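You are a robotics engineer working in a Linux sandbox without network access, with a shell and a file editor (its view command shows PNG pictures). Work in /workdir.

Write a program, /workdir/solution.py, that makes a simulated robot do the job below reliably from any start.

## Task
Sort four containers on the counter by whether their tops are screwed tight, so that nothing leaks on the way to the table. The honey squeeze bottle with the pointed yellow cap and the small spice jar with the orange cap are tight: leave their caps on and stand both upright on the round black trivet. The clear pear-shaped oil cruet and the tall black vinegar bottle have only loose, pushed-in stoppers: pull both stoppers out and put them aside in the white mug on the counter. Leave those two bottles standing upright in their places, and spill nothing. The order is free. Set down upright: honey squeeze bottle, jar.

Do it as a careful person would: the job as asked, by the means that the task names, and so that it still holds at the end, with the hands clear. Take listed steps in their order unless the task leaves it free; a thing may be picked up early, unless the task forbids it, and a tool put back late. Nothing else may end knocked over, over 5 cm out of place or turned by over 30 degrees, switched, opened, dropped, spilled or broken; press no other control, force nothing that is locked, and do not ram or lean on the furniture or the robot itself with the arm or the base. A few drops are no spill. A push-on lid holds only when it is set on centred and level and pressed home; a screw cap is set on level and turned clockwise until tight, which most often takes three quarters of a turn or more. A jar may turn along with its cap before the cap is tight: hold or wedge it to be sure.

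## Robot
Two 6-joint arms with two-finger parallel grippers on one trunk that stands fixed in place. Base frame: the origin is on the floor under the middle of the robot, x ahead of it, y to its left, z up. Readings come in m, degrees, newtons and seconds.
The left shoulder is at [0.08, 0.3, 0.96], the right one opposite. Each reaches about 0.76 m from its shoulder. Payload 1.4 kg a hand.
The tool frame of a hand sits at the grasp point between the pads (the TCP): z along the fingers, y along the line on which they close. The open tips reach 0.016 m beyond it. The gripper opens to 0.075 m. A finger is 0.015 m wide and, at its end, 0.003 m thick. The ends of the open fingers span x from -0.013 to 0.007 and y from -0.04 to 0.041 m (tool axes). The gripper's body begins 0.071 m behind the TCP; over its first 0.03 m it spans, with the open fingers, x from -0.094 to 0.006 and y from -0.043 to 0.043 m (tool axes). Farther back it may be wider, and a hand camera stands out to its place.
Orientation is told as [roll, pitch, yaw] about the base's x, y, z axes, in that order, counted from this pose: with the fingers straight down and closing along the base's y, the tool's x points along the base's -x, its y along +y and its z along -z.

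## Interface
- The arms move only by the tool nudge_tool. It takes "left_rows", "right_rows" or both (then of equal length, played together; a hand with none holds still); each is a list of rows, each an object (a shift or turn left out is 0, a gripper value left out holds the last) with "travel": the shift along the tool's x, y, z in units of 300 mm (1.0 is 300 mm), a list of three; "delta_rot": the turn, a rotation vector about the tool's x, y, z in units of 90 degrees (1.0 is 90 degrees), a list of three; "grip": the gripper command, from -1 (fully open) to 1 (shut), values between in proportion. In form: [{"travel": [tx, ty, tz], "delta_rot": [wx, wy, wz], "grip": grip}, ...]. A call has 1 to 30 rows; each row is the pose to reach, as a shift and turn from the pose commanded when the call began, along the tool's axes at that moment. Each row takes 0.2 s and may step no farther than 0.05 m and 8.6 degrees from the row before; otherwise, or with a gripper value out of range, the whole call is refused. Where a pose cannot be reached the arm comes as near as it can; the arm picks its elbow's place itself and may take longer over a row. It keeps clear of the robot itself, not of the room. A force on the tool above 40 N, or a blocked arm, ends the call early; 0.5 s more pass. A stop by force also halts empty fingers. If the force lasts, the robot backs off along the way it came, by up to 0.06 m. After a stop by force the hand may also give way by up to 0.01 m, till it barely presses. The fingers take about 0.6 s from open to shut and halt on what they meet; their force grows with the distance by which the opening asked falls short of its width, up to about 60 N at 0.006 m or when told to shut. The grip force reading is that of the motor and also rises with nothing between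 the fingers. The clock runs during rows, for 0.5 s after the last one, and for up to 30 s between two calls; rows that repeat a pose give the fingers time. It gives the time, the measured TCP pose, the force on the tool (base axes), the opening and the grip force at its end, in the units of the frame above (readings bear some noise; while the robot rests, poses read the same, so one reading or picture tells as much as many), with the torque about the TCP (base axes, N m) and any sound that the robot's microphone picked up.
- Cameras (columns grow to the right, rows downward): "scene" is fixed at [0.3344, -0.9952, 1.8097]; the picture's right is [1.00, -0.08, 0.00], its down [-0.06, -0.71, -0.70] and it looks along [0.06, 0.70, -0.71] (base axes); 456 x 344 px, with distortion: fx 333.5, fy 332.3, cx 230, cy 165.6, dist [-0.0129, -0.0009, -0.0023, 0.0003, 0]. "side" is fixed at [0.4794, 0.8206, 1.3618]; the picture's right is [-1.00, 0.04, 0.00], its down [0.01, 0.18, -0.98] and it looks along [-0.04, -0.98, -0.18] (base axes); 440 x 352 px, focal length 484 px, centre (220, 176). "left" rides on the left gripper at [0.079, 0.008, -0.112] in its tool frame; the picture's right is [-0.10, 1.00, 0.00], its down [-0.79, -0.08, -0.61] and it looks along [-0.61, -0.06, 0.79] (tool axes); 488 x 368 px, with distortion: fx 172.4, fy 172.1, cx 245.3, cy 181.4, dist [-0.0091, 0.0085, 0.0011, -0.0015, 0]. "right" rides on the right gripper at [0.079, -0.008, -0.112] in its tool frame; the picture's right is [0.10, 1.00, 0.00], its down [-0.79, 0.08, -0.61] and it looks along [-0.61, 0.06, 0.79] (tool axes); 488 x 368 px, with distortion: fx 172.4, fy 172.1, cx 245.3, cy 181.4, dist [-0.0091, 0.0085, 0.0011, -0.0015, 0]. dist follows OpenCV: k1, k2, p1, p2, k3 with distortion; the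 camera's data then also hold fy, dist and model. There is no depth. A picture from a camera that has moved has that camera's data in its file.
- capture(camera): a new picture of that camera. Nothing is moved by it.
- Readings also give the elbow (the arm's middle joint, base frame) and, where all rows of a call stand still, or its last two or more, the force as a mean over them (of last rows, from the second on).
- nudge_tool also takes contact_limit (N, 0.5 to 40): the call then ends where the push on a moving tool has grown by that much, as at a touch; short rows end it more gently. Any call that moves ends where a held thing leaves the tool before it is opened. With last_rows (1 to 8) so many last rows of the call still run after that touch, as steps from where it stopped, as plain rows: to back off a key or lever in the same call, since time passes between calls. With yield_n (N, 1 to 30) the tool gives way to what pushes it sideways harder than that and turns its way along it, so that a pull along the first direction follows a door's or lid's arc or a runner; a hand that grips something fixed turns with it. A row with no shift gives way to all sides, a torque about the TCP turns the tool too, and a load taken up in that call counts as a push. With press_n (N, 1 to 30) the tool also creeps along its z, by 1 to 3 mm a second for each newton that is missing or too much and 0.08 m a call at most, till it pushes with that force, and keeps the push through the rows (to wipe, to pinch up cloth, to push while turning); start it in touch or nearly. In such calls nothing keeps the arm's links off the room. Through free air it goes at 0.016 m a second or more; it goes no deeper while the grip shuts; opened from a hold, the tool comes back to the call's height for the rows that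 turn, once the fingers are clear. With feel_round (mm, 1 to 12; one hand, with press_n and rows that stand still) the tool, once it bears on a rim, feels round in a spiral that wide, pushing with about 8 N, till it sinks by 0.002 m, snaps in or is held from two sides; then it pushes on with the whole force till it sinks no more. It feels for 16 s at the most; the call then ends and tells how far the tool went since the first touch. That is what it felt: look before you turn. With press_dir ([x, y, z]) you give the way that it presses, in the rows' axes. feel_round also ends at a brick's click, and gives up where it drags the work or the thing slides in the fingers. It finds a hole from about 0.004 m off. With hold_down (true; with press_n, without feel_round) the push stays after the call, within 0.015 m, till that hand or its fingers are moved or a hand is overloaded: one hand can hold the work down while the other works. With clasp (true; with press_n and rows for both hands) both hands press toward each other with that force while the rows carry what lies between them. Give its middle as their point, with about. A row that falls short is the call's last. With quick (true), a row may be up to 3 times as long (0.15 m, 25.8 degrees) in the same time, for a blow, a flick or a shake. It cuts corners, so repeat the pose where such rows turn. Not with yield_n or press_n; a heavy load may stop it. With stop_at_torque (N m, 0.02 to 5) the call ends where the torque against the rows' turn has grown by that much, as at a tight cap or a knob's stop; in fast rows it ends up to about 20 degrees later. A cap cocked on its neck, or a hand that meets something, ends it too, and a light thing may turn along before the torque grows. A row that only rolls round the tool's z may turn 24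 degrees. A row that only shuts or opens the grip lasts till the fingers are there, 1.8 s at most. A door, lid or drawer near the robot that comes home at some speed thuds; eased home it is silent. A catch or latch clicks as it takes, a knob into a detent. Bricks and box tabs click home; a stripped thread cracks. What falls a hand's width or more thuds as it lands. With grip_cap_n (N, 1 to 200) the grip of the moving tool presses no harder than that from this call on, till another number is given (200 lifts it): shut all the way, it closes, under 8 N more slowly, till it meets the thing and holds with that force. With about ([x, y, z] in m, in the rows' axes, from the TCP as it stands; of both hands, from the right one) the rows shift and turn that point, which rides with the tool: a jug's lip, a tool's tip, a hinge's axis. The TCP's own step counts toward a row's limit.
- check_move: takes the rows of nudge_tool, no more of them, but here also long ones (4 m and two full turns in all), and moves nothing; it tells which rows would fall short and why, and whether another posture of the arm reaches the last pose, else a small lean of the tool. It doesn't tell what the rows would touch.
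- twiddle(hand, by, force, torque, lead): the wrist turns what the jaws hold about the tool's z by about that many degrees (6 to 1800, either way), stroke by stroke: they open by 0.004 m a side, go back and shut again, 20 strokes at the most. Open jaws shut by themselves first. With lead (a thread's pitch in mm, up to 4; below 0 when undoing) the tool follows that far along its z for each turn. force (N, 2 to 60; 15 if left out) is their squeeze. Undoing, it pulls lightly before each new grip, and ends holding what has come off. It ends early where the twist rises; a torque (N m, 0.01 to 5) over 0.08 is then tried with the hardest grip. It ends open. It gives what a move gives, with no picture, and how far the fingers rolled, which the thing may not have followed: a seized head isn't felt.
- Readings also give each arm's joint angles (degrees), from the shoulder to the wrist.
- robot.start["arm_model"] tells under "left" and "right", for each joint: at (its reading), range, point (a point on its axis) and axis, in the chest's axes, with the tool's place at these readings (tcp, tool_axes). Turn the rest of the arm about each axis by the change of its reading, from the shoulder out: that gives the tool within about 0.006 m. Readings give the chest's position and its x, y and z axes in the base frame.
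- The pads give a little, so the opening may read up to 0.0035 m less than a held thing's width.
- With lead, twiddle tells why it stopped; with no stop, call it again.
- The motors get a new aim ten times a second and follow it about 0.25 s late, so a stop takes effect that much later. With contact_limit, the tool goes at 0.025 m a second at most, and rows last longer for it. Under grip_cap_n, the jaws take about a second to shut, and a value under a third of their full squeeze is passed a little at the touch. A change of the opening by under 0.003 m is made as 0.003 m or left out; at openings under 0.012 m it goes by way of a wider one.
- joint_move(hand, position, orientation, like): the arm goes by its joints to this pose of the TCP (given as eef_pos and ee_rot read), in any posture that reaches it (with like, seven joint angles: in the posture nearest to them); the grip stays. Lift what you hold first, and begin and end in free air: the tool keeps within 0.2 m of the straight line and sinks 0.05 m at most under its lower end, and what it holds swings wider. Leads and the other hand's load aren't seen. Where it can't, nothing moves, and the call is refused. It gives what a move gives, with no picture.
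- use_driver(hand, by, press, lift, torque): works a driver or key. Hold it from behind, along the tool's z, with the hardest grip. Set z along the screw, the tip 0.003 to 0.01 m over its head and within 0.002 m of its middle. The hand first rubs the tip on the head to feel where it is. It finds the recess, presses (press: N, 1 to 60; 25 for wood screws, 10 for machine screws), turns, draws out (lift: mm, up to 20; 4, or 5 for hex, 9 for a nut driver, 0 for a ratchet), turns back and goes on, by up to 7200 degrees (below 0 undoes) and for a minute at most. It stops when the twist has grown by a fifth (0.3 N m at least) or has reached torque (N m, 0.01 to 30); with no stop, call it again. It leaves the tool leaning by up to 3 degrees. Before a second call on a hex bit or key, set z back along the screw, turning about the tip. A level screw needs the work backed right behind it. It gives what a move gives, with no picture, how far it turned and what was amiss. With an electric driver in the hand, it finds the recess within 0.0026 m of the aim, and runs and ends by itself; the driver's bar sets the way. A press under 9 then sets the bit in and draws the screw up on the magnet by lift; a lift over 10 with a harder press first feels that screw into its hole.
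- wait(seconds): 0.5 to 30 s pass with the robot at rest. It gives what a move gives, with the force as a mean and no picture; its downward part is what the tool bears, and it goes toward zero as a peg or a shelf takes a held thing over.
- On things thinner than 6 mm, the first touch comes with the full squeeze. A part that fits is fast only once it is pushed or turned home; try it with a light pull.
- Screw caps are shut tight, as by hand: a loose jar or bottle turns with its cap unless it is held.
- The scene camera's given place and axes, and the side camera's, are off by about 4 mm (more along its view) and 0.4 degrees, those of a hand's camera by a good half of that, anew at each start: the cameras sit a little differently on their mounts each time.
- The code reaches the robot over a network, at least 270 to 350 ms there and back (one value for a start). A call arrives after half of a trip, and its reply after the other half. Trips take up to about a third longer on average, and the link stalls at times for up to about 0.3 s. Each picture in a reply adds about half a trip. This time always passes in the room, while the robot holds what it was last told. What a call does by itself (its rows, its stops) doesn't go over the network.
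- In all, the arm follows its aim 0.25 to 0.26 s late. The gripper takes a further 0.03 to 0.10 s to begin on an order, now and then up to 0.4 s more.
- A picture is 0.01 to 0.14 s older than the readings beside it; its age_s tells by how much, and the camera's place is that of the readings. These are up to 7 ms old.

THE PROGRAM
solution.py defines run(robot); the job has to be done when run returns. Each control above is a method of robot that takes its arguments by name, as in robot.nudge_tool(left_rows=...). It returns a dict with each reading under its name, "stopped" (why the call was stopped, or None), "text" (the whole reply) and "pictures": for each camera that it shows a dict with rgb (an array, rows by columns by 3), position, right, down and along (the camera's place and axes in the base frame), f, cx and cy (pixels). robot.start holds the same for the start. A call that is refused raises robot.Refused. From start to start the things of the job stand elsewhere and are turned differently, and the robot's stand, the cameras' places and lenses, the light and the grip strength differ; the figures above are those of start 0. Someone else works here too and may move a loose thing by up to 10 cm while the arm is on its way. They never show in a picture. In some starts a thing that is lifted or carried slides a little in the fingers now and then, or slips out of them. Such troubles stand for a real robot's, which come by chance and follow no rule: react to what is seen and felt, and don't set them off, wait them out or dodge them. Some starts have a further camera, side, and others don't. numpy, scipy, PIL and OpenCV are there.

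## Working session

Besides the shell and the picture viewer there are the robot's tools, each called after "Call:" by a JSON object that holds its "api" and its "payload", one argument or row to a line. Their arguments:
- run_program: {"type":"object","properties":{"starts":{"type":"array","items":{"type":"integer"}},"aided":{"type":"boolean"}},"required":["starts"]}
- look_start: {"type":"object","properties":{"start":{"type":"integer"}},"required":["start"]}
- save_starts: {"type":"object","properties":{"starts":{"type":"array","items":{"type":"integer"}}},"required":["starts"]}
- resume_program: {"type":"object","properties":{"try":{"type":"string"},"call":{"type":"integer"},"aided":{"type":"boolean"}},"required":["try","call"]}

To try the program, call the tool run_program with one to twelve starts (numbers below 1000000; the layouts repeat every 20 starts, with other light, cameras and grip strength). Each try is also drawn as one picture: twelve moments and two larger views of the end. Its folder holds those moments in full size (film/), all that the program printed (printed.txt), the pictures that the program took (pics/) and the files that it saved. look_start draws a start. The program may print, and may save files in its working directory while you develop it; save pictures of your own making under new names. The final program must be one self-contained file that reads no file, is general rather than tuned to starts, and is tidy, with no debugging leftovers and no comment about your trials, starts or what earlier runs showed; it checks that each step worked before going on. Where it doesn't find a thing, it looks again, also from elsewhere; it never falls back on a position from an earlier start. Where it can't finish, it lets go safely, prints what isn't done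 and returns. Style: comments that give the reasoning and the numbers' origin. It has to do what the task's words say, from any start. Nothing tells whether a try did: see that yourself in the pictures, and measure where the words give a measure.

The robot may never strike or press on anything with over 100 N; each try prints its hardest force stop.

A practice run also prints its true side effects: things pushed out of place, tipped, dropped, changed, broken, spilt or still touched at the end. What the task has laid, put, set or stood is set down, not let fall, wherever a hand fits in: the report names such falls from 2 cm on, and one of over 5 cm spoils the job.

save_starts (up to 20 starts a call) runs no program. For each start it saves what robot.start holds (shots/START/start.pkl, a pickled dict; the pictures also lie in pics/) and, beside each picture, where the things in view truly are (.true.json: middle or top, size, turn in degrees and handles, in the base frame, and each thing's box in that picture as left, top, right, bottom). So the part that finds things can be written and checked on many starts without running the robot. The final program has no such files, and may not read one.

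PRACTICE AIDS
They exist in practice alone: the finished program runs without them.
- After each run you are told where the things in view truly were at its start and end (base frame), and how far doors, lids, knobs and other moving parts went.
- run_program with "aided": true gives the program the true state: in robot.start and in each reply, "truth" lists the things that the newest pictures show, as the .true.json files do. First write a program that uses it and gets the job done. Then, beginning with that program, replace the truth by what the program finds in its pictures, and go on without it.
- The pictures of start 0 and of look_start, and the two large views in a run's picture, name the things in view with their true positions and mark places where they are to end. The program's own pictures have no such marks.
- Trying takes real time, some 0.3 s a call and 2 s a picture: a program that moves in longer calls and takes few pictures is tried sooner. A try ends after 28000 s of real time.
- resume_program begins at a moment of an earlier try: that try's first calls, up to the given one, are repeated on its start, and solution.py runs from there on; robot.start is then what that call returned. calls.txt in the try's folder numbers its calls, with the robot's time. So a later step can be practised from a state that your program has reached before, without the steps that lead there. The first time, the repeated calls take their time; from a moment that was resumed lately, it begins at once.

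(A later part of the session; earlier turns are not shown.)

```bash
cd /workdir && cat src/d_view.py src/e_room.py
```

```text
# -------------------------------------------------------------------------- pictures

# A fixed camera's error: shift across and along its view, turn (as given with the robot).
CAMERA_SPREAD = np.array([0.003, 0.003, 0.010, 0.25, 0.25, 0.25])


def outline(parts, eye):
    """How a round thing shows to an eye at (distance, 0, height) from its foot.

    Returns points on its edges with their directions, and for each coloured part
    points on it and points just beside it.
    """
    distance, _, eye_height = eye
    points, directions, patches = [], [], []

    def ring(radius, angle, height):
        return np.stack(np.broadcast_arrays(
            radius * np.cos(angle), radius * np.sin(angle), height), -1).reshape(-1, 3)

    for part in parts:
        radii, heights = part.profile.T
        flat = radii[0] > 2 * np.ptp(heights)
        count = int(np.clip(np.ptp(heights) / 0.010, 4, 12))
        z = heights[0] + np.ptp(heights) * (np.arange(count) + 0.5) / count
        r = np.interp(z, heights, radii)
        slope = (np.interp(z + MM, heights, radii) - np.interp(z - MM, heights, radii)) / (2 * MM)
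        # The line of sight grazes the surface where its normal is square to that line.
        graze = np.arccos(np.clip((r - slope * (z - eye_height)) / distance, -0.9, 0.9))
        for angle in () if flat else (graze, -graze):
            points.append(ring(r, angle, z))
            directions.append(ring(slope, angle, 1.0))
        for end in part.rims:
            radius, height = part.profile[end]
            angle = np.linspace(-1.2, 1.2, int(np.clip(radius / 0.004, 3, 14)))
            if end and eye_height > height:  # from above, the far half is the outline
                angle = np.r_[angle + np.pi, angle] if radius > 0.03 else angle + np.pi
            points.append(ring(radius, angle, height))
            directions.append(ring(1.0, angle + np.pi / 2, 0.0))
        if part.colour and flat:
            around = np.linspace(0, 2 * np.pi, 18, endpoint=False)
            patches.append((part.colour, ring(radii[0] * np.c_[[0.5, 0.9]], around, heights[-1]),
                            ring(radii[0] + 0.02, around, 0.0)))
        elif part.colour:
            r, z, graze = r[::2], z[::2], graze[::2]
            patches.append((part.colour, ring(r, graze * np.c_[[-0.4, 0, 0.4]], z),
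                            ring(r + 0.006, graze * np.c_[[-1, 1]], z)))
    return np.vstack(points), np.vstack(directions), patches


@dataclass(eq=False)
class Shot:
    """From where a picture was taken, as read. This is kept when the picture is dropped."""
    camera: str
    eye: np.ndarray  # of a hand's camera in the tool's axes, else in the base frame
    axes: np.ndarray
    arm: Arm = None
    joints: np.ndarray = None
    lines: tuple = None  # the axes that the straight edges give, and their covariance

    @property
    def key(self):
        """Shots with the same key show the room from the same place."""
        return self.camera, self.arm and tuple((self.joints / 6).round())


class View:
    """A picture, prepared for matching, with the best known pose of its camera."""

    def __init__(self, camera, picture, arms):
        self.camera = camera
        self.arm = arms.get(camera)
        self.postures = [(arm, arm.joints, arm.opening, arm.load) for arm in arms.values()]
        self.focal = np.array([picture["f"], picture.get("fy", picture["f"])])
        self.centre = np.array([picture["cx"], picture["cy"]])
        self.distortion = np.array(picture.get("dist", np.zeros(5)), float)
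        self.rgb = picture["rgb"]
        self.eye = np.array(picture["position"], float)
        self.axes = np.array([picture["right"], picture["down"], picture["along"]], float).T
        self.shot = Shot(camera, self.eye, self.axes)
        if self.arm:
            tcp, axes, _ = forward(self.arm.side, self.arm.joints)
            self.shot = Shot(camera, axes.T @ (self.eye - tcp), axes.T @ self.axes,
                             self.arm, self.arm.joints)
        self.worktop = self.arm_depth = None
        self.likeness = {}

        log = np.log(cv2.GaussianBlur(self.rgb.astype(np.float32), (0, 0), 0.6) + 12)
        self.colour = np.dstack([log.mean(2), log[..., 0] - log[..., 1], log[..., 1] - log[..., 2]])
        gx, gy = (cv2.Scharr(self.colour, -1, *order) / 32 for order in ((1, 0), (0, 1)))
        xx, yy, xy = (gx * gx).sum(2), (gy * gy).sum(2), (gx * gy).sum(2)
        strength = np.sqrt(xx + yy) + 1e-6
        # Edges count by their direction and by how they stand out from their surroundings,
        # so faint glass weighs nearly as much as a white mug; 0.04 is above the grain.
        scale = strength * (0.5 * strength + 0.5 * cv2.dilate(strength, np.ones((5, 5))) + 0.04)
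        self.edges = np.dstack([(xx - yy) / scale, 2 * xy / scale])

    def project(self, points):
        """Column, row and depth of points in the base frame."""
        x, y, depth = np.moveaxis(((points - self.eye) @ self.axes).astype(np.float32), -1, 0)
        near = np.maximum(depth, 0.01)
        x, y = np.clip(x / near, -3, 3), np.clip(y / near, -3, 3)
        k1, k2, p1, p2 = self.distortion[:4].tolist()
        r2 = np.minimum(x * x + y * y, 4)
        gain = 1 + r2 * (k1 + k2 * r2) + 2 * (p1 * y + p2 * x)
        (fx, fy), (cx, cy) = self.focal.tolist(), self.centre.tolist()
        return fx * (x * gain + p2 * r2) + cx, fy * (y * gain + p1 * r2) + cy, depth

    def cover(self, depth, balls):
        """Draws a convex group of balls into a depth picture."""
        corners = grid([-1, 1], [-0.41, 0.41], [0])
        corners = np.vstack([corners, corners[:, [1, 0, 2]]]) @ self.axes.T
        u, v, z = self.project(balls[:, None, :3] + balls[:, 3, None, None] * corners)
        ahead = z > 0.025
        if ahead.any():
            hull = cv2.convexHull(np.c_[u[ahead], v[ahead]].round().astype(np.int32))
            mask = cv2.fillConvexPoly(np.zeros(depth.shape, np.uint8), hull, 1) > 0
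            depth[mask] = np.minimum(depth[mask], z[ahead].mean())

    def hide_arms(self):
        self.arm_depth = np.full(self.rgb.shape[:2], 9, np.float32)
        for arm, joints, opening, _ in self.postures:
            for group in arm.balls(joints, opening):
                self.cover(self.arm_depth, group)
        if self.arm:  # the camera's own fingers hide what stands between them, too
            self.arm_depth[self.arm_depth < 0.14] = 0

    def depth_with(self, things):
        """The depth of whatever may stand in front of a thing that is looked for."""
        depth = self.arm_depth.copy()
        for thing in things:
            for part in thing.parts if thing.height > 0.03 and thing.foot is not None else ():
                radii, heights = part.profile.T
                heights = np.clip(heights, heights[0] + radii[0] / 2, heights[-1] - radii[-1] / 2)
                self.cover(depth, np.c_[thing.foot + np.outer(heights, UP), radii])
        return depth

    def sample(self, image, points, depth):
        """An image's values at points of the room, and whether those are in sight."""
        u, v, z = self.project(points)
        free = cv2.remap(depth, u, v, cv2.INTER_NEAREST, borderValue=-9)
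        return cv2.remap(image, u, v, cv2.INTER_LINEAR), (free > z - 0.02) & (z > 0.03)

    def like(self, colour):
        if colour not in self.likeness:
            mean, spread = COLOURS[colour]
            off = ((self.colour - self.worktop - mean) / spread).astype(np.float32)
            self.likeness[colour] = np.exp(-0.5 * (off * off).sum(2))
        return self.likeness[colour]

    def match(self, parts, feet, depth):
        """For each of the feet: how well the thing shows there, and how much is in sight.

        Both are shares of the whole thing. Edges and colours count a half each.
        """
        away = self.eye - feet
        points, directions, patches = outline(
            parts, (np.median(norm(away[:, :2])), 0, np.median(away[:, 2])))
        facing = transposed(turn(2, np.degrees(np.arctan2(away[:, 1], away[:, 0]))))
        on_edge = feet[:, None] + points @ facing
        edges, seen = self.sample(self.edges, on_edge, depth)
        u, v, _ = self.project(on_edge)
        u2, v2, _ = self.project(on_edge + MM * directions @ facing)
        du, dv = u2 - u, v2 - v
        along = (edges[..., 0] * (dv * dv - du * du) - edges[..., 1] * 2 * du * dv)
        score = (along / (du * du + dv * dv + 1e-9) * seen).mean(1)
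        tint = np.zeros(len(feet))
        for colour, on, beside in patches:
            inside, seen_on = self.sample(self.like(colour), feet[:, None] + on @ facing, depth)
            outside, _ = self.sample(self.like(colour), feet[:, None] + beside @ facing, depth)
            tint += ((inside - outside.mean(1, keepdims=True)) * seen_on).mean(1) / len(patches)
        return (score + tint) / 2, seen.mean(1)

    def level(self, doubt):
        """Turns the camera so that the straight edges in the picture run with the room.

        Cupboards and appliances stand square to the base frame, so each long edge lies in
        a plane with one of its axes. Doubt is how far the camera may be off, in degrees.
        """
        grey = (255 * (self.rgb.mean(2) / 255) ** 0.6).astype(np.uint8)
        ends = cv2.createLineSegmentDetector().detect(grey)[0]
        if ends is None:
            return
        ends = ends.reshape(-1, 2, 2).astype(float)
        length = norm(ends[:, 0] - ends[:, 1])
        column, row = ends.mean(1).astype(int).T
        room = cv2.erode(self.arm_depth, np.ones((9, 9)))[row, column] > 5
        ends, length = ends[room & (length > 14)], length[room & (length > 14)]
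        if len(ends) < 15:
            return
        lens = np.array([[self.focal[0], 0, self.centre[0]], [0, self.focal[1], self.centre[1]],
                         [0, 0, 1]])
        rays = cv2.undistortPoints(ends.reshape(-1, 1, 2), lens, self.distortion).reshape(-1, 2, 2)
        rays = np.dstack([rays, np.ones((len(rays), 2))]) @ self.axes.T
        normals = np.cross(rays[:, 0], rays[:, 1])
        normals /= norm(normals)[:, None]
        turns = from_vector(grid(*[span(-np.ceil(2.5 * doubt), 2.5 * doubt, 1.0)] * 3))
        misfit = np.degrees(abs(turns @ normals.T).min(1))
        best = turns[np.argmax(np.exp(-0.5 * (misfit / 0.8) ** 2) @ length)]
        spread = np.hypot(0.15, np.degrees(0.25 / length))  # a quarter pixel over the length
        for _ in range(12):
            turned = normals @ best.T
            axis = abs(turned).argmin(1)
            misfit = np.degrees(turned[np.arange(len(axis)), axis])
            weight = (spread * (1 + (misfit / spread / 1.5) ** 2)) ** -2.0
            slopes = np.cross(turned, np.eye(3)[axis])
            certainty = slopes.T @ (weight[:, None] * slopes) + np.eye(3) / doubt ** 2
            pull = slopes.T @ (weight * misfit) + to_vector(best) / doubt ** 2
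            best = from_vector(-np.linalg.solve(certainty, pull)) @ best
        self.axes = best @ self.axes
        self.shot.lines = self.axes, np.linalg.inv(certainty)


# -------------------------------------------------------------------------- the room

SHOWS = 0.22  # a thing matches with 0.3 to 0.7 where it stands, and with under 0.2 elsewhere
FAINT = 0.16  # the glass cruet may match as little as this


@dataclass
class Sighting:
    """Where a point on a thing's axis lay in a camera's axes."""
    shot: Shot
    thing: Thing
    stand: int
    height: float
    place: np.ndarray
    weights: np.ndarray  # takes an error of that place to standard deviations


class Room:
    """What is known about the things, the worktop and the cameras."""

    def __init__(self, arms):
        self.arms = arms
        self.things = things = make_things()
        self.mug, self.trivet = things["mug"], things["trivet"]
        self.bottles = [things["vinegar"], things["cruet"]]
        self.tight = [things["honey"], things["jar"]]
        self.camera_errors = {}  # of the fixed cameras
        self.worktop = {}  # its colour in each camera
        self.levelled = {}  # the shots whose straight edges gave their turn
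        self.sightings = {}
        self.places = {}  # (thing, stand) -> x, y
        self.edge = None  # x of the worktop's front edge

    def standing(self, but=()):
        return [t for t in self.things.values() if t.foot is not None and t not in but]

    def camera_poses(self, shots, error=None):
        """Places and axes of one camera in these shots, given its error."""
        arm = shots[0].arm
        eyes, axes = np.array([s.eye for s in shots]), np.array([s.axes for s in shots])
        if arm is None:
            error = self.camera_errors[shots[0].camera] if error is None else error
            return eyes + axes @ error[:3], from_vector(error[3:]) @ axes
        error = arm.error if error is None else error
        tcp, tool, _ = arm.place(np.array([shot.joints for shot in shots]), error)
        return (tcp + np.einsum("nij,nj->ni", tool, eyes + error[12:15]),
                tool @ from_vector(error[15:]) @ axes)

    def aim(self, view):
        """Gives a view the pose that the calibration holds for its camera."""
        view.eye, view.axes = (x[0] for x in self.camera_poses([view.shot]))
        view.hide_arms()
        if view.worktop is None:
            view.worktop = self.worktop.get(view.camera)

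    def add(self, view):
        if view.arm is None:
            self.camera_errors.setdefault(view.camera, np.zeros(6))
        known = view.arm is None or sum(s.arm is view.arm for s in self.levelled.values()) > 1
        self.aim(view)
        view.level(0.7 if known else 4.0)
        if view.shot.lines:
            self.levelled[view.shot.key] = view.shot
        # The middle of the worktop is bare for the most part, so the median is its colour.
        middle = grid(span(0.52, 0.70, 0.01), span(-0.55, 0.3, 0.01), [COUNTER])
        colours, seen = view.sample(view.colour, middle[None], view.arm_depth)
        if seen.mean() > 0.25 and view.eye[2] > COUNTER + 0.18:
            view.worktop = self.worktop[view.camera] = np.median(colours[seen], 0)

    def calibrate(self):
        """Fits the errors of arms and cameras, and the things' places, to all that was seen."""
        cameras = {name: (arm.error, ARM_SPREAD) for name, arm in self.arms.items()}
        cameras.update({name: (e, CAMERA_SPREAD) for name, e in self.camera_errors.items()})
        stands = list({(s.thing, s.stand): None for s in self.sightings.values()})
        spread = np.concatenate([s for _, s in cameras.values()] + [[0.01] * 2 * len(stands)])
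        guess = np.concatenate([e for e, _ in cameras.values()] + [self.places[s] for s in stands])
        cuts = np.cumsum([len(e) for e, _ in cameras.values()])

        # An arm's play and its sag differ from pose to pose by about 0.25 degrees.
        turns, sights = [], []
        for i, name in enumerate(cameras):
            shots = [s for s in self.levelled.values() if s.camera == name]
            if shots:
                play = np.eye(3) * (0.25 if name in self.arms else 0.05) ** 2
                turns.append((i, shots, np.array([s.lines[0] for s in shots]),
                              np.array([whitening(s.lines[1] + play) for s in shots])))
            seen = [s for s in self.sightings.values() if s.shot.camera == name]
            if seen:
                sights.append((i, [s.shot for s in seen],
                               [stands.index((s.thing, s.stand)) for s in seen],
                               *(np.array([getattr(s, item) for s in seen])
                                 for item in ("height", "place", "weights"))))

        def softened(weights, misfit):  # one false match must not drag the others along
            misfit = np.einsum("nij,nj->ni", weights, misfit)
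            return (misfit / (1 + (misfit ** 2).sum(1, keepdims=True) / 6) ** 0.4).ravel()

        def misfits(scaled):
            *errors, places = np.split(scaled * spread, cuts)
            out = [scaled[:cuts[-1]], (scaled - guess / spread)[cuts[-1]:] / 10]
            for i, shots, axes, weights in turns:
                fitted = self.camera_poses(shots, errors[i])[1]
                out.append(softened(weights, to_vector(axes @ transposed(fitted))))
            for i, shots, which, heights, seen_at, weights in sights:
                eyes, axes = self.camera_poses(shots, errors[i])
                rays = np.c_[places.reshape(-1, 2)[which], heights] - eyes
                out.append(softened(weights, np.einsum("nji,nj->ni", axes, rays) - seen_at))
            return np.concatenate(out)

        fit = least_squares(misfits, guess / spread, ftol=1e-3, max_nfev=15)
        *errors, places = np.split(fit.x * spread, cuts)
        for (error, _), fitted in zip(cameras.values(), errors):
            error[:] = fitted
        self.places.update(zip(stands, places.reshape(-1, 2)))
        for thing in self.standing():
            thing.foot = np.r_[self.places[thing, thing.stand], thing.foot[2]]

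    def put(self, thing, foot):
        """Notes a new place of a thing; earlier sightings don't tell about this one."""
        thing.foot = np.array(foot, float)
        thing.stand += 1
        self.places[thing, thing.stand] = thing.foot[:2]

    @contextmanager
    def supposing(self, thing, foot):
        """Lets a plan see a thing at another place."""
        kept, thing.foot = thing.foot, foot
        try:
            yield
        finally:
            thing.foot = kept

    def support(self, thing, xy):
        """The height at which this thing would stand at these places."""
        trivet = self.trivet
        if thing is trivet or trivet.foot is None:
            return np.full(xy.shape[:-1], COUNTER)
        return COUNTER + trivet.height * (norm(xy - trivet.foot[:2]) < trivet.radius)

    def measure(self, view, thing, foot, doubt, parts=None):
        """Fits a thing to one picture near a foot that may be off by doubt.

        Returns its foot, the covariance of that, the height of the middle of what is in
        sight, and how well it matches; or None if too little of it is in sight.
        """
        parts = parts or thing.parts
        depth = view.depth_with(self.standing(but=[thing]))
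        heights = np.linspace(parts[0].profile[0, 1], parts[-1].profile[-1, 1], 12)
        seen = view.sample(view.edges, (foot + np.outer(heights, UP))[None], depth)[1][0]
        if seen.sum() < 3:
            return None
        height = heights[seen].mean()
        ray = foot + height * UP - view.eye
        reach = norm(ray)
        across = np.cross(ray, UP) / norm(ray[:2])
        pixel = reach / view.focal[0]
        # One step is a pixel across the line of sight, or 2 % of the distance along it.
        steps = np.array([pixel * across, pixel * np.cross(across, ray) / reach, 0.02 * ray])
        limits = np.ceil(np.clip(doubt / norm(steps), 2, 20))
        trials = grid(*(span(-n, n, step) for n, step in zip(limits, (1, 1, limits[2] / 2))))
        score, _ = view.match(parts, foot + trials @ steps, depth)
        best = trials[np.argmax(score - 0.02 * ((trials / limits) ** 2).sum(1))]
        around = grid(span(-2.5, 2.5, 0.5), span(-2.5, 2.5, 0.5), span(-5, 5, 1))
        score, seen = view.match(parts, foot + (best + around) @ steps, depth)
        in_sight = seen[score.argmax()]
        if in_sight < 0.25:
            return None
        # The sharper the peak of the match, the surer the place. What an even spread over
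        # the trials would give tells nothing, and is taken off.
        weight = np.exp((score - score.max()) / 0.012)
        sharp = np.cov(around.T, aweights=weight, ddof=0) + np.diag([0.1, 0.1, 0.5])
        values, vectors = np.linalg.eigh(np.linalg.inv(sharp) - np.linalg.inv(np.cov(around.T)))
        covariance = steps.T @ (vectors / np.maximum(values, 0.002)) @ vectors.T @ steps
        found = foot + (best + np.average(around, 0, weight)) @ steps
        return found, covariance, height, score.max() / in_sight

    def sight(self, views, things, doubt):
        """Measures the things in the views and calibrates anew with that."""
        for view in views:
            for thing in things:
                result = self.measure(view, thing, thing.foot, doubt)
                if result and result[3] > SHOWS:
                    foot, covariance, height, _ = result
                    ray = foot + height * UP - view.eye
                    play = np.hypot(0.001, norm(ray) * (0.004 if view.arm else 0.001))
                    covariance = view.axes.T @ covariance @ view.axes + np.eye(3) * play ** 2
                    self.sightings[view.shot.key, thing, thing.stand] = Sighting(
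                        view.shot, thing, thing.stand, thing.foot[2] + height, ray @ view.axes,
                        whitening(covariance))
        self.calibrate()
        for view in views:
            self.aim(view)

    def search(self, thing, views, xs, ys, slack):
        """How well the views together show a thing on a grid of places.

        Slack is the number of cells by which the views may disagree. Returns the feet,
        the mean match at each, and in how many views' worth it is in sight there.
        """
        places = grid(xs, ys)
        feet = np.c_[places, self.support(thing, places)]
        others = self.standing(but=[thing])
        total, sight = np.zeros((2, len(feet)))
        for view in views:
            depth = view.depth_with(others)
            score, seen = np.hstack([view.match(thing.parts, some, depth)
                                     for some in np.array_split(feet, len(feet) // 2000 + 1)])
            total += maximum_filter(score.reshape(len(xs), -1), 2 * slack + 1).ravel()
            sight += seen
        match = total / (sight + 0.5)
        for other in others:
            if min(other.height, thing.height) > 0.03:
                match[norm(places - other.foot[:2]) < other.radius + thing.radius - 0.01] = 0
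        return feet, match, sight


def whitening(covariance):
    return np.linalg.cholesky(np.linalg.inv(covariance)).T
```

```bash
cd /workdir && cat src/f_plan.py
```

```text
# -------------------------------------------------------------------------- planning

AROUND_STOPPER = 0.06
# A loaded hand hangs up to 12 mm lower than it is told. It lifts just enough for that, so
# that a thing that slips out stays upright. The trivet's rim is passed higher, in case the
# thing has slid by a centimetre, but still less than 5 cm above the worktop.
LIFT, LIFT_ON_TRIVET = 0.016, 0.030
AMPLE = 0.025  # more clearance than this gains nothing: the places are good to about 5 mm
TIGHT = 0.005
POSE_SCALE = np.array([1, 1, 1, 0.004, 0.004])  # a degree counts as much as 4 mm
# Ways to come at a thing: from how far back and how far up. From 0.08 m back the open
# fingertips are still 3 cm short of it, and the camera sees it between them.
APPROACHES = ((0.08, 0.0), (0.08, 0.04), (0.05, 0.07))
HARDEST_PULL = 32  # push fits hold up to about 25 N; the arm's friction takes some more


@dataclass
class Grasp:
    arm: Arm
    thing: Thing
    foot: np.ndarray  # of the thing
    hold: tuple
    pose: np.ndarray
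    before: np.ndarray  # the pose from which the hand comes in a straight line
    merit: float  # the clearance, less something for an awkward posture

    def at(self, foot):
        """The same grasp of a thing that stands a little elsewhere."""
        return replace(self, foot=foot, pose=shifted(self.pose, foot - self.foot),
                       before=shifted(self.before, foot - self.foot))

    def load(self, low=0.0):
        """The balls of the thing, from a height upward, in the axes of the tool."""
        balls = self.thing.balls(low)
        return np.c_[(balls[:, :3] + self.foot - self.pose[:3]) @ tool_axes(self.pose), balls[:, 3]]


def worth(plan):
    return min(grasp.merit for grasp in plan) if plan else -1.0


def shifted(pose, shift):
    return pose + shift @ np.eye(3, 5)


def between(first, last, count):
    share = np.linspace(0, 1, count)[:, None]
    return first[..., None, :] * (1 - share) + last[..., None, :] * share


def box_distance(*gaps):
    """Distance to a block that is open to all other sides, from the gaps to its faces."""
    gaps = np.array(gaps)
    return np.sqrt((np.maximum(gaps, 0) ** 2).sum(0)) + np.minimum(gaps.max(0), 0)


def arm_distance(balls, others):
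    """From each ball to the nearest of the others."""
    gaps, nearest = cKDTree(others[:, :3]).query(balls[..., :3], 3, distance_upper_bound=0.14)
    return (gaps - np.r_[others[:, 3], 0][nearest]).min(-1) - balls[..., 3]


class Planner:
    """Chooses grasps and ways that keep clear of everything known."""

    def __init__(self, room):
        self.room = room
        self.random = np.random.default_rng(0)

    def other(self, arm):
        return next(a for a in self.room.arms.values() if a is not arm)

    def free_arms(self):
        return [arm for arm in self.room.arms.values() if arm.holds is None]

    def clearance(self, arm, joints, opening, load=None, without=(), target=None, alone=False):
        """The least gap between an arm and its surroundings, for each posture.

        The target is a thing that the fingers are meant to come close to. Things in
        `without` are taken as gone, and so is the other arm if alone is set.
        """
        room = self.room
        reachable = ~np.isnan(joints).any(-1)
        least = np.full(reachable.shape, -1.0)
        if not reachable.any():
            return least
        balls = np.concatenate(arm.balls(joints[reachable], opening, load), -2)
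        x, _, z, radius = np.moveaxis(balls, -1, 0)
        # Heights are known better than places, so flat tops may be passed more closely.
        gap = 2 * box_distance(room.edge - x, z - COUNTER) - radius
        # From the worktop's edge, the dishes begin at 0.28 m, the appliances behind them at
        # 0.34 m, and the microwave's shelf, 0.38 m above the worktop, at 0.24 m.
        back = max([room.edge + 0.28] + [t.foot[0] + t.radius + 0.02 for t in room.standing()])
        gap = np.minimum(gap, box_distance(back - x, z - COUNTER - 0.06))
        gap = np.minimum(gap, back + 0.06 - x)
        gap = np.minimum(gap, box_distance(room.edge + 0.24 - x, COUNTER + 0.38 - z))
        for thing in room.standing(but=without):
            distance = thing.distance(balls[..., :3] - thing.foot)
            if thing.height < 0.03:
                distance = 2 * distance - radius
            gap = np.minimum(gap, distance + 0.012 * (thing is target))
        gap -= radius
        if not alone:
            other = self.other(arm)
            others = np.vstack(other.balls(other.joints, other.opening, other.load))
            gap = np.minimum(gap, arm_distance(balls, others) - 0.012)  # the robot's own margin
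        least[reachable] = gap.min(-1)
        return least

    @staticmethod
    def awkwardness(joints):
        """A price, in metres of clearance, for a nearly straight elbow and a twisted wrist."""
        return MM * (0.4 * np.maximum(45 - joints[..., 2], 0) + 0.03 * abs(joints[..., 4])
                     + 0.3 * np.maximum(joints[..., 3] - 75, 0))

    def grasps(self, arm, thing, foot, holds, opening=None, approaches=APPROACHES):
        """The ways in which an arm can take a thing that stands at foot, the best first.

        Holds are rows of (height, depth, pitch, price). Without approaches the hand
        is taken to hold the thing already.
        """
        opening = opening or thing.loose_opening
        bearing = np.degrees(np.arctan2(foot[1] - 0.3 * arm.side, foot[0] - 0.06))
        which, yaw = grid(np.arange(len(holds)), bearing + span(-60, 60, 7.5)).T
        holds = np.array(holds)[which.astype(int)]
        height, depth, pitch, price = holds.T
        ahead = turn(2, yaw)[..., 0]
        poses = np.c_[foot + depth[:, None] * ahead + height[:, None] * UP, yaw, pitch]
        scene = {"target": thing} if approaches else {"without": [thing]}
        with self.room.supposing(thing, foot):
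            joints = arm.solve(poses)
            gap = self.clearance(arm, joints, opening, alone=True, **scene)
            price = price + self.awkwardness(joints)
            order = np.argsort(price - np.minimum(gap, AMPLE))
            order = order[gap[order] > TIGHT][:120]
            back, up = np.array(approaches or [(0, 0)]).T[..., None, None]
            before = shifted(poses[order], up * UP - back * ahead[order])
            way = arm.solve(between(poses[order], before, 5)[..., 1:, :])
            gaps = self.clearance(arm, way, opening, alone=True, **scene).min(-1)
        merits = np.minimum(np.minimum(gaps, gap[order]), AMPLE) - price[order] - 0.03 * up[..., 0]
        merits[gaps < TIGHT] = -1
        found = [Grasp(arm, thing, foot, tuple(holds[i]), poses[i], before[k, n], merits[k, n])
                 for n, (i, k) in enumerate(zip(order, merits.argmax(0))) if merits[k, n] > -1]
        return sorted(found, key=lambda grasp: -grasp.merit)

    def picks(self, arm, thing, count):
        """The best grasp for each of the best few holds of a thing."""
        picks = {}
        for pick in self.grasps(arm, thing, thing.foot, thing.holds):
            picks.setdefault(pick.hold, pick)
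        return dict(list(picks.items())[:count])

    def free_spots(self, thing, near):
        """Places on the bare front of the worktop, the nearest first."""
        room = self.room
        spots = grid(room.edge + span(0.055, 0.23, 0.025), span(-0.35, 0.35, 0.025), [COUNTER])
        # Only between the things is the worktop known to be bare: the stove lies beside it.
        sides = [t.foot[1] for t in room.standing()]
        spots = spots[(spots[:, 1] > min(sides)) & (spots[:, 1] < max(sides))]
        for other in room.standing(but=[thing]):
            for foot in [other.foot] + ([] if other.place is None else [other.place]):
                spots = spots[other.distance(spots - foot + min(0.06, other.height) * UP)
                              > thing.radius + 0.025]
        return spots[np.argsort(norm(spots - near))]

    def carries(self, thing, spots):
        """Pairs of a grasp and a way to set the thing down with it, the best first.

        Spots are pairs of a foot and a price. A hand keeps its pitch from one to the
        other, so the thing stays upright; it may turn, as the things are round.
        """
        pairs = []
        for arm in self.free_arms():
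            picks = self.picks(arm, thing, 8)
            for foot, price in spots if picks else ():
                puts = self.grasps(arm, thing, foot, list(picks))
                for put in {put.hold: put for put in reversed(puts)}.values():
                    merits = picks[put.hold].merit, put.merit
                    pairs.append((min(merits) + 0.3 * max(merits) - price, picks[put.hold], put))
        return [pair[1:] for pair in sorted(pairs, key=lambda pair: -pair[0])]

    def carry_route(self, pick, put):
        """The way of a lifted thing, just clear of the worktop and of where it is put."""
        height = max(pick.foot[2], put.foot[2])
        height += LIFT_ON_TRIVET if height > COUNTER + 0.01 else LIFT
        start, goal = (shifted(g.pose, (height - g.foot[2]) * UP) for g in (pick, put))
        for _ in range(4):  # a stretched arm has to draw back a little as it lifts
            if np.isnan(pick.arm.solve(start)).any():
                start = shifted(start, -0.005 * turn(2, start[3])[:, 0])
        return self.route(pick.arm, start, goal, pick.thing.width(pick.hold[0]), pick.load(),
                          upright=True, without=[pick.thing])

    def first_with_route(self, plans):
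        """The first of some plans whose carry has a way; a low way is worth looking on for."""
        fallback = None
        for plan in plans[:2] + plans[2::4][:5]:
            if plan[0] is plan[1]:
                return plan
            way = self.carry_route(*plan[:2])
            if way is not None and np.ptp(way[:, 2]) < 0.012:
                return plan
            fallback = fallback or (plan if way is not None else None)
        return fallback

    def detour(self, thing, near, helps):
        """A pick and a put that bring a thing to a free spot where that helps; or None."""
        spots = self.free_spots(thing, near)
        for spot in np.vstack([spots[:24:3], spots[24::8][:6]]):
            plan = self.first_with_route(self.carries(thing, [(spot, 0)]))
            with self.room.supposing(thing, spot):
                if plan and helps():
                    return plan
        return None

    def clearing(self, thing, helps):
        """A pick and a put that take a bottle out of a thing's way, if that helps; or None."""
        for bottle in sorted(self.room.bottles, key=lambda b: norm(b.foot - thing.foot)):
            with self.room.supposing(bottle, None):
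                in_the_way = bottle is not thing and helps()
            plan = in_the_way and self.detour(bottle, bottle.foot, helps)
            if plan:
                return plan
        return None

    def delivery(self, thing):
        """A pick and a put that bring a thing to the trivet; or None."""
        return self.first_with_route(self.carries(thing, self.trivet_spots(thing)))

    def advance(self, thing):
        """A delivery, or a move to a spot from where there is a better one; or None."""
        plan = self.delivery(thing)
        if worth(plan) > 0:
            return plan
        relay = self.detour(thing, 0.7 * thing.foot + 0.3 * self.room.trivet.foot,
                            lambda: worth(self.delivery(thing)) > 0.008)
        return relay if worth(relay) > worth(plan) + 0.005 else plan

    def homecoming(self, bottle):
        """A pick and a put that bring a bottle back to its place, turned as it was; or None."""
        pairs = []
        for arm in self.free_arms():
            puts = self.grasps(arm, bottle, bottle.place, bottle.holds)
            for pick in self.grasps(arm, bottle, bottle.foot, bottle.holds):
                for put in puts:
                    off = abs(bottle.turned + put.pose[3] - pick.pose[3])
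                    if put.hold == pick.hold and off < 22:
                        pairs.append((min(pick.merit, put.merit) - 0.0005 * off, pick, put))
        pairs.sort(key=lambda pair: -pair[0])
        return self.first_with_route([pair[1:] for pair in pairs])

    def refuge(self, grasp, spots):
        """A put at the first of the spots to which a hand can bring what it holds; or None."""
        for foot in spots:
            for put in self.grasps(grasp.arm, grasp.thing, foot, [grasp.hold])[:2]:
                if self.carry_route(grasp, put) is not None:
                    return put
        return None

    def trivet_spots(self, thing):
        """35 mm from the middle, two things stand well apart and well inside the rim.

        The first goes to the far side, where it isn't in the way of the second.
        """
        trivet = self.room.trivet
        outward = trivet.foot - [0.06, -0.3, 0]
        spots = []
        for angle in span(-150, 180, 30):
            offset = turn(2, angle) @ np.r_[outward[:2], 0] * 0.035 / norm(outward[:2])
            foot = trivet.foot + offset + trivet.height * UP
            gap = min(norm(other.foot[:2] - foot[:2]) - other.radius - thing.radius
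                      for other in self.room.standing(but=[thing, trivet]))
            if gap > 0.012:
                spots.append((foot, 0.004 * abs(angle) / 180 + max(0.03 - gap, 0)))
        return spots

    def pulls(self, holder, bottle, spot):
        """Grasps of the other hand at a bottle's stopper, with room to spring up."""
        puller, collar = self.other(holder), bottle.stopper.body[0].profile
        # The pads' middles lie 3 mm above the TCP. At this height an arm reaches farthest
        # with its fingers pointing a little up, but then its camera sees less of the bottle.
        holds = grid([collar[:, 1].mean() - 0.003], [0.005], span(-16, 16, 8), [0])
        holds[:, 3] = 0.0003 * np.maximum(-holds[:, 2], 0)
        grasps = self.grasps(puller, bottle, spot, holds, AROUND_STOPPER, APPROACHES[:2])
        if not grasps:
            return []
        # When the stopper gives, the soft arm jumps to where it was told to be.
        joints = puller.solve(np.array([grasp.pose for grasp in grasps]))
        jump = between(joints, puller.braced(joints, HARDEST_PULL), 8)
        load = grasps[0].load(collar[0, 1])
        gaps = self.clearance(puller, jump, 0.027, load, [bottle], alone=True).min(1)
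        fit = (gaps > 0.010) & (jump[:, -1, 2] > 18) & (jump[:, -1, 3] > JOINT_LOW[3])
        return [grasp for grasp, good in zip(grasps, fit) if good]

    def team(self, holds, pulls):
        """Of these grasps of the two hands, the pair that goes together best."""
        best = None
        if holds and pulls:
            puller = pulls[0].arm
            ways = puller.solve(np.array([between(p.pose, p.before, 3) for p in pulls]))
            balls = np.concatenate(puller.balls(ways, AROUND_STOPPER), -2)
            for hold in holds:
                others = np.vstack(hold.arm.balls(hold.arm.solve(hold.pose), 0.05))
                for pull, gap in zip(pulls, arm_distance(balls, others).min((1, 2))):
                    # Hands at less than a right angle hide the stopper from the camera.
                    apart = abs(pull.pose[3] - hold.pose[3])
                    merit = min(gap, pull.merit, hold.merit) - 0.0001 * max(90 - apart, 0)
                    if gap > 0.010 and (best is None or merit > best[0]):
                        best = merit, hold, pull
        return best

    def uncorking(self, bottle):
        """A plan of (pick, hold, pull) for a bottle's stopper; or None.

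        Where only one arm reaches a bottle, it brings the bottle to a spot that both
        reach: pick is its grasp at the bottle's place, hold the same grasp at the spot.
        """
        plans = []
        holders = [arm for arm in self.free_arms()
                   if self.other(arm).holds is None and len(self.releases(self.other(arm)))]
        for holder in holders:
            grasps = self.grasps(holder, bottle, bottle.foot, bottle.holds)
            here = self.team(grasps[:40], self.pulls(holder, bottle, bottle.foot))
            if here:
                plans.append((here[0], here[1], here[1], here[2]))
        for holder in holders:
            picks = self.picks(holder, bottle, 4)
            for spot in self.free_spots(bottle, bottle.foot) if picks else ():
                price = 0.008 + 0.04 * norm(spot - bottle.foot)
                better = [plan for plan in plans if plan[0] > AMPLE - 0.005 - price]
                if len(better) > 8 or any(plan[1] is plan[2] for plan in better):
                    break
                pulls = self.pulls(holder, bottle, spot)
                holds = pulls and self.grasps(holder, bottle, spot, list(picks), 0.05, ())
                there = self.team(holds[:20], pulls)
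                if there:
                    pick = picks[there[1].hold]
                    plans.append((min(there[0], pick.merit) - price, pick, there[1], there[2]))
        plans.sort(key=lambda plan: -plan[0])
        return self.first_with_route([plan[1:] for plan in plans])

    def releases(self, arm, alone=True):
        """Poses that hold a stopper in the mug's mouth, which is too narrow for the hand."""
        mug = self.room.mug
        bearing = np.degrees(np.arctan2(mug.foot[1] - 0.3 * arm.side, mug.foot[0] - 0.06))
        height, pitch, yaw = grid(span(0.005, 0.025, 0.005), span(5, 45, 10),
                                  bearing + span(-60, 60, 15)).T
        # In a steep hand the spout leans forward, so the collar stays short of the middle.
        short = 0.008 * np.sin(np.radians(pitch))[:, None] * turn(2, yaw)[..., 0]
        poses = np.c_[mug.foot + (mug.height + height[:, None]) * UP - short, yaw, pitch]
        joints = arm.solve(between(poses, shifted(poses, 0.04 * UP), 3))
        gap = self.clearance(arm, joints, 0.036, target=mug, alone=alone).min(1)
        merit = np.minimum(gap, AMPLE) - 1.1 * height - self.awkwardness(joints[:, 0])
        order = np.argsort(-merit)
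        return poses[order[gap[order] > 0.015]]

    def route(self, arm, start, goal, opening, load=None, upright=False, **scene):
        """Poses from start to goal with straight, free ways between them; or None.

        The cheapest way is sought through a cloud of poses, and then straightened. With
        upright the pitch is kept and height is dear, so what slips hasn't far to fall.
        """
        ends = np.array([start, goal])
        end_gaps = self.clearance(arm, arm.solve(ends), opening, load, **scene) - 0.002

        def toll(poses):  # the price of a metre of way
            gap = self.clearance(arm, arm.solve(poses), opening, load, **scene)
            price = 1 + (np.maximum(AMPLE - gap, 0) / 0.007) ** 2
            if load is not None:
                price += np.maximum(self.room.edge + 0.03 - poses[:, 0], 0) / 0.01
                price += upright * np.maximum(poses[:, 2] - ends[:, 2].max(), 0) / 0.01
            # Near an end that is tight itself, it is enough that the gap widens.
            away = norm((poses[:, None] - ends) * POSE_SCALE)
            return np.where(gap > np.minimum(0.008, (end_gaps + 0.1 * away).min(1)), price, np.inf)

        def fare(a, b):
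            length = norm((a - b) * POSE_SCALE)
            return 0.03 + length * toll(between(a, b, int(length / 0.012) + 3)).mean()

        if end_gaps.min() < -0.5:
            return None
        if fare(start, goal) < 0.04 + 1.3 * norm((start - goal) * POSE_SCALE):
            return ends
        low = ends.min(0) - [0.17, 0.10, 0.2 if upright else 0, 30, 0]
        high = ends.max(0) + [0.07, 0.10, 0.14, 30, 0 if upright else 10]
        cloud = self.random.uniform(low, high, (4000, 5))
        near_ends = np.repeat(ends, 300, 0) + (cloud[:600] - cloud[600:1200]) * 0.25
        steps = grid([0, 0.03, 0.06, 0.10], [0, 0.03, 0.06, 0.10])[1:]
        backed_off = [shifted(end, up * UP - back * turn(2, end[3])[:, 0])
                      for end in ends for back, up in steps]
        nodes = np.vstack([ends, backed_off, near_ends, cloud])
        nodes[2:, 2] = np.maximum(nodes[2:, 2], ends[:, 2].min())
        tolls = toll(nodes)
        nodes, tolls = nodes[tolls < np.inf], tolls[tolls < np.inf]
        scaled = nodes * POSE_SCALE
        lengths, near = cKDTree(scaled).query(scaled, min(21, len(nodes)))
        a, b = np.repeat(np.arange(len(nodes)), near.shape[1]), near.ravel()
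        graph = csr_matrix((lengths.ravel() * (tolls[a] + tolls[b]) / 2 + 0.003, (a, b)))
        graph = graph.maximum(graph.T)
        fares = {}
        for _ in range(150):
            total, came_from = dijkstra(graph, indices=0, return_predecessors=True)
            if np.isinf(total[1]):
                break
            way = [1]
            while way[0]:
                way.insert(0, came_from[way[0]])
            for a, b in zip(way, way[1:]):
                if (a, b) not in fares:
                    fares[a, b] = fare(nodes[a], nodes[b])
                    if np.isinf(fares[a, b]):
                        graph[a, b] = graph[b, a] = np.inf
            if all(fares[leg] < np.inf for leg in zip(way, way[1:])):
                best = [(0, [start])]
                for node in nodes[way[1:]]:
                    best.append(min(((cost + fare(poses[-1], node), poses + [node])
                                     for cost, poses in best), key=lambda way: way[0]))
                return np.array(best[-1][1])
        return None
```

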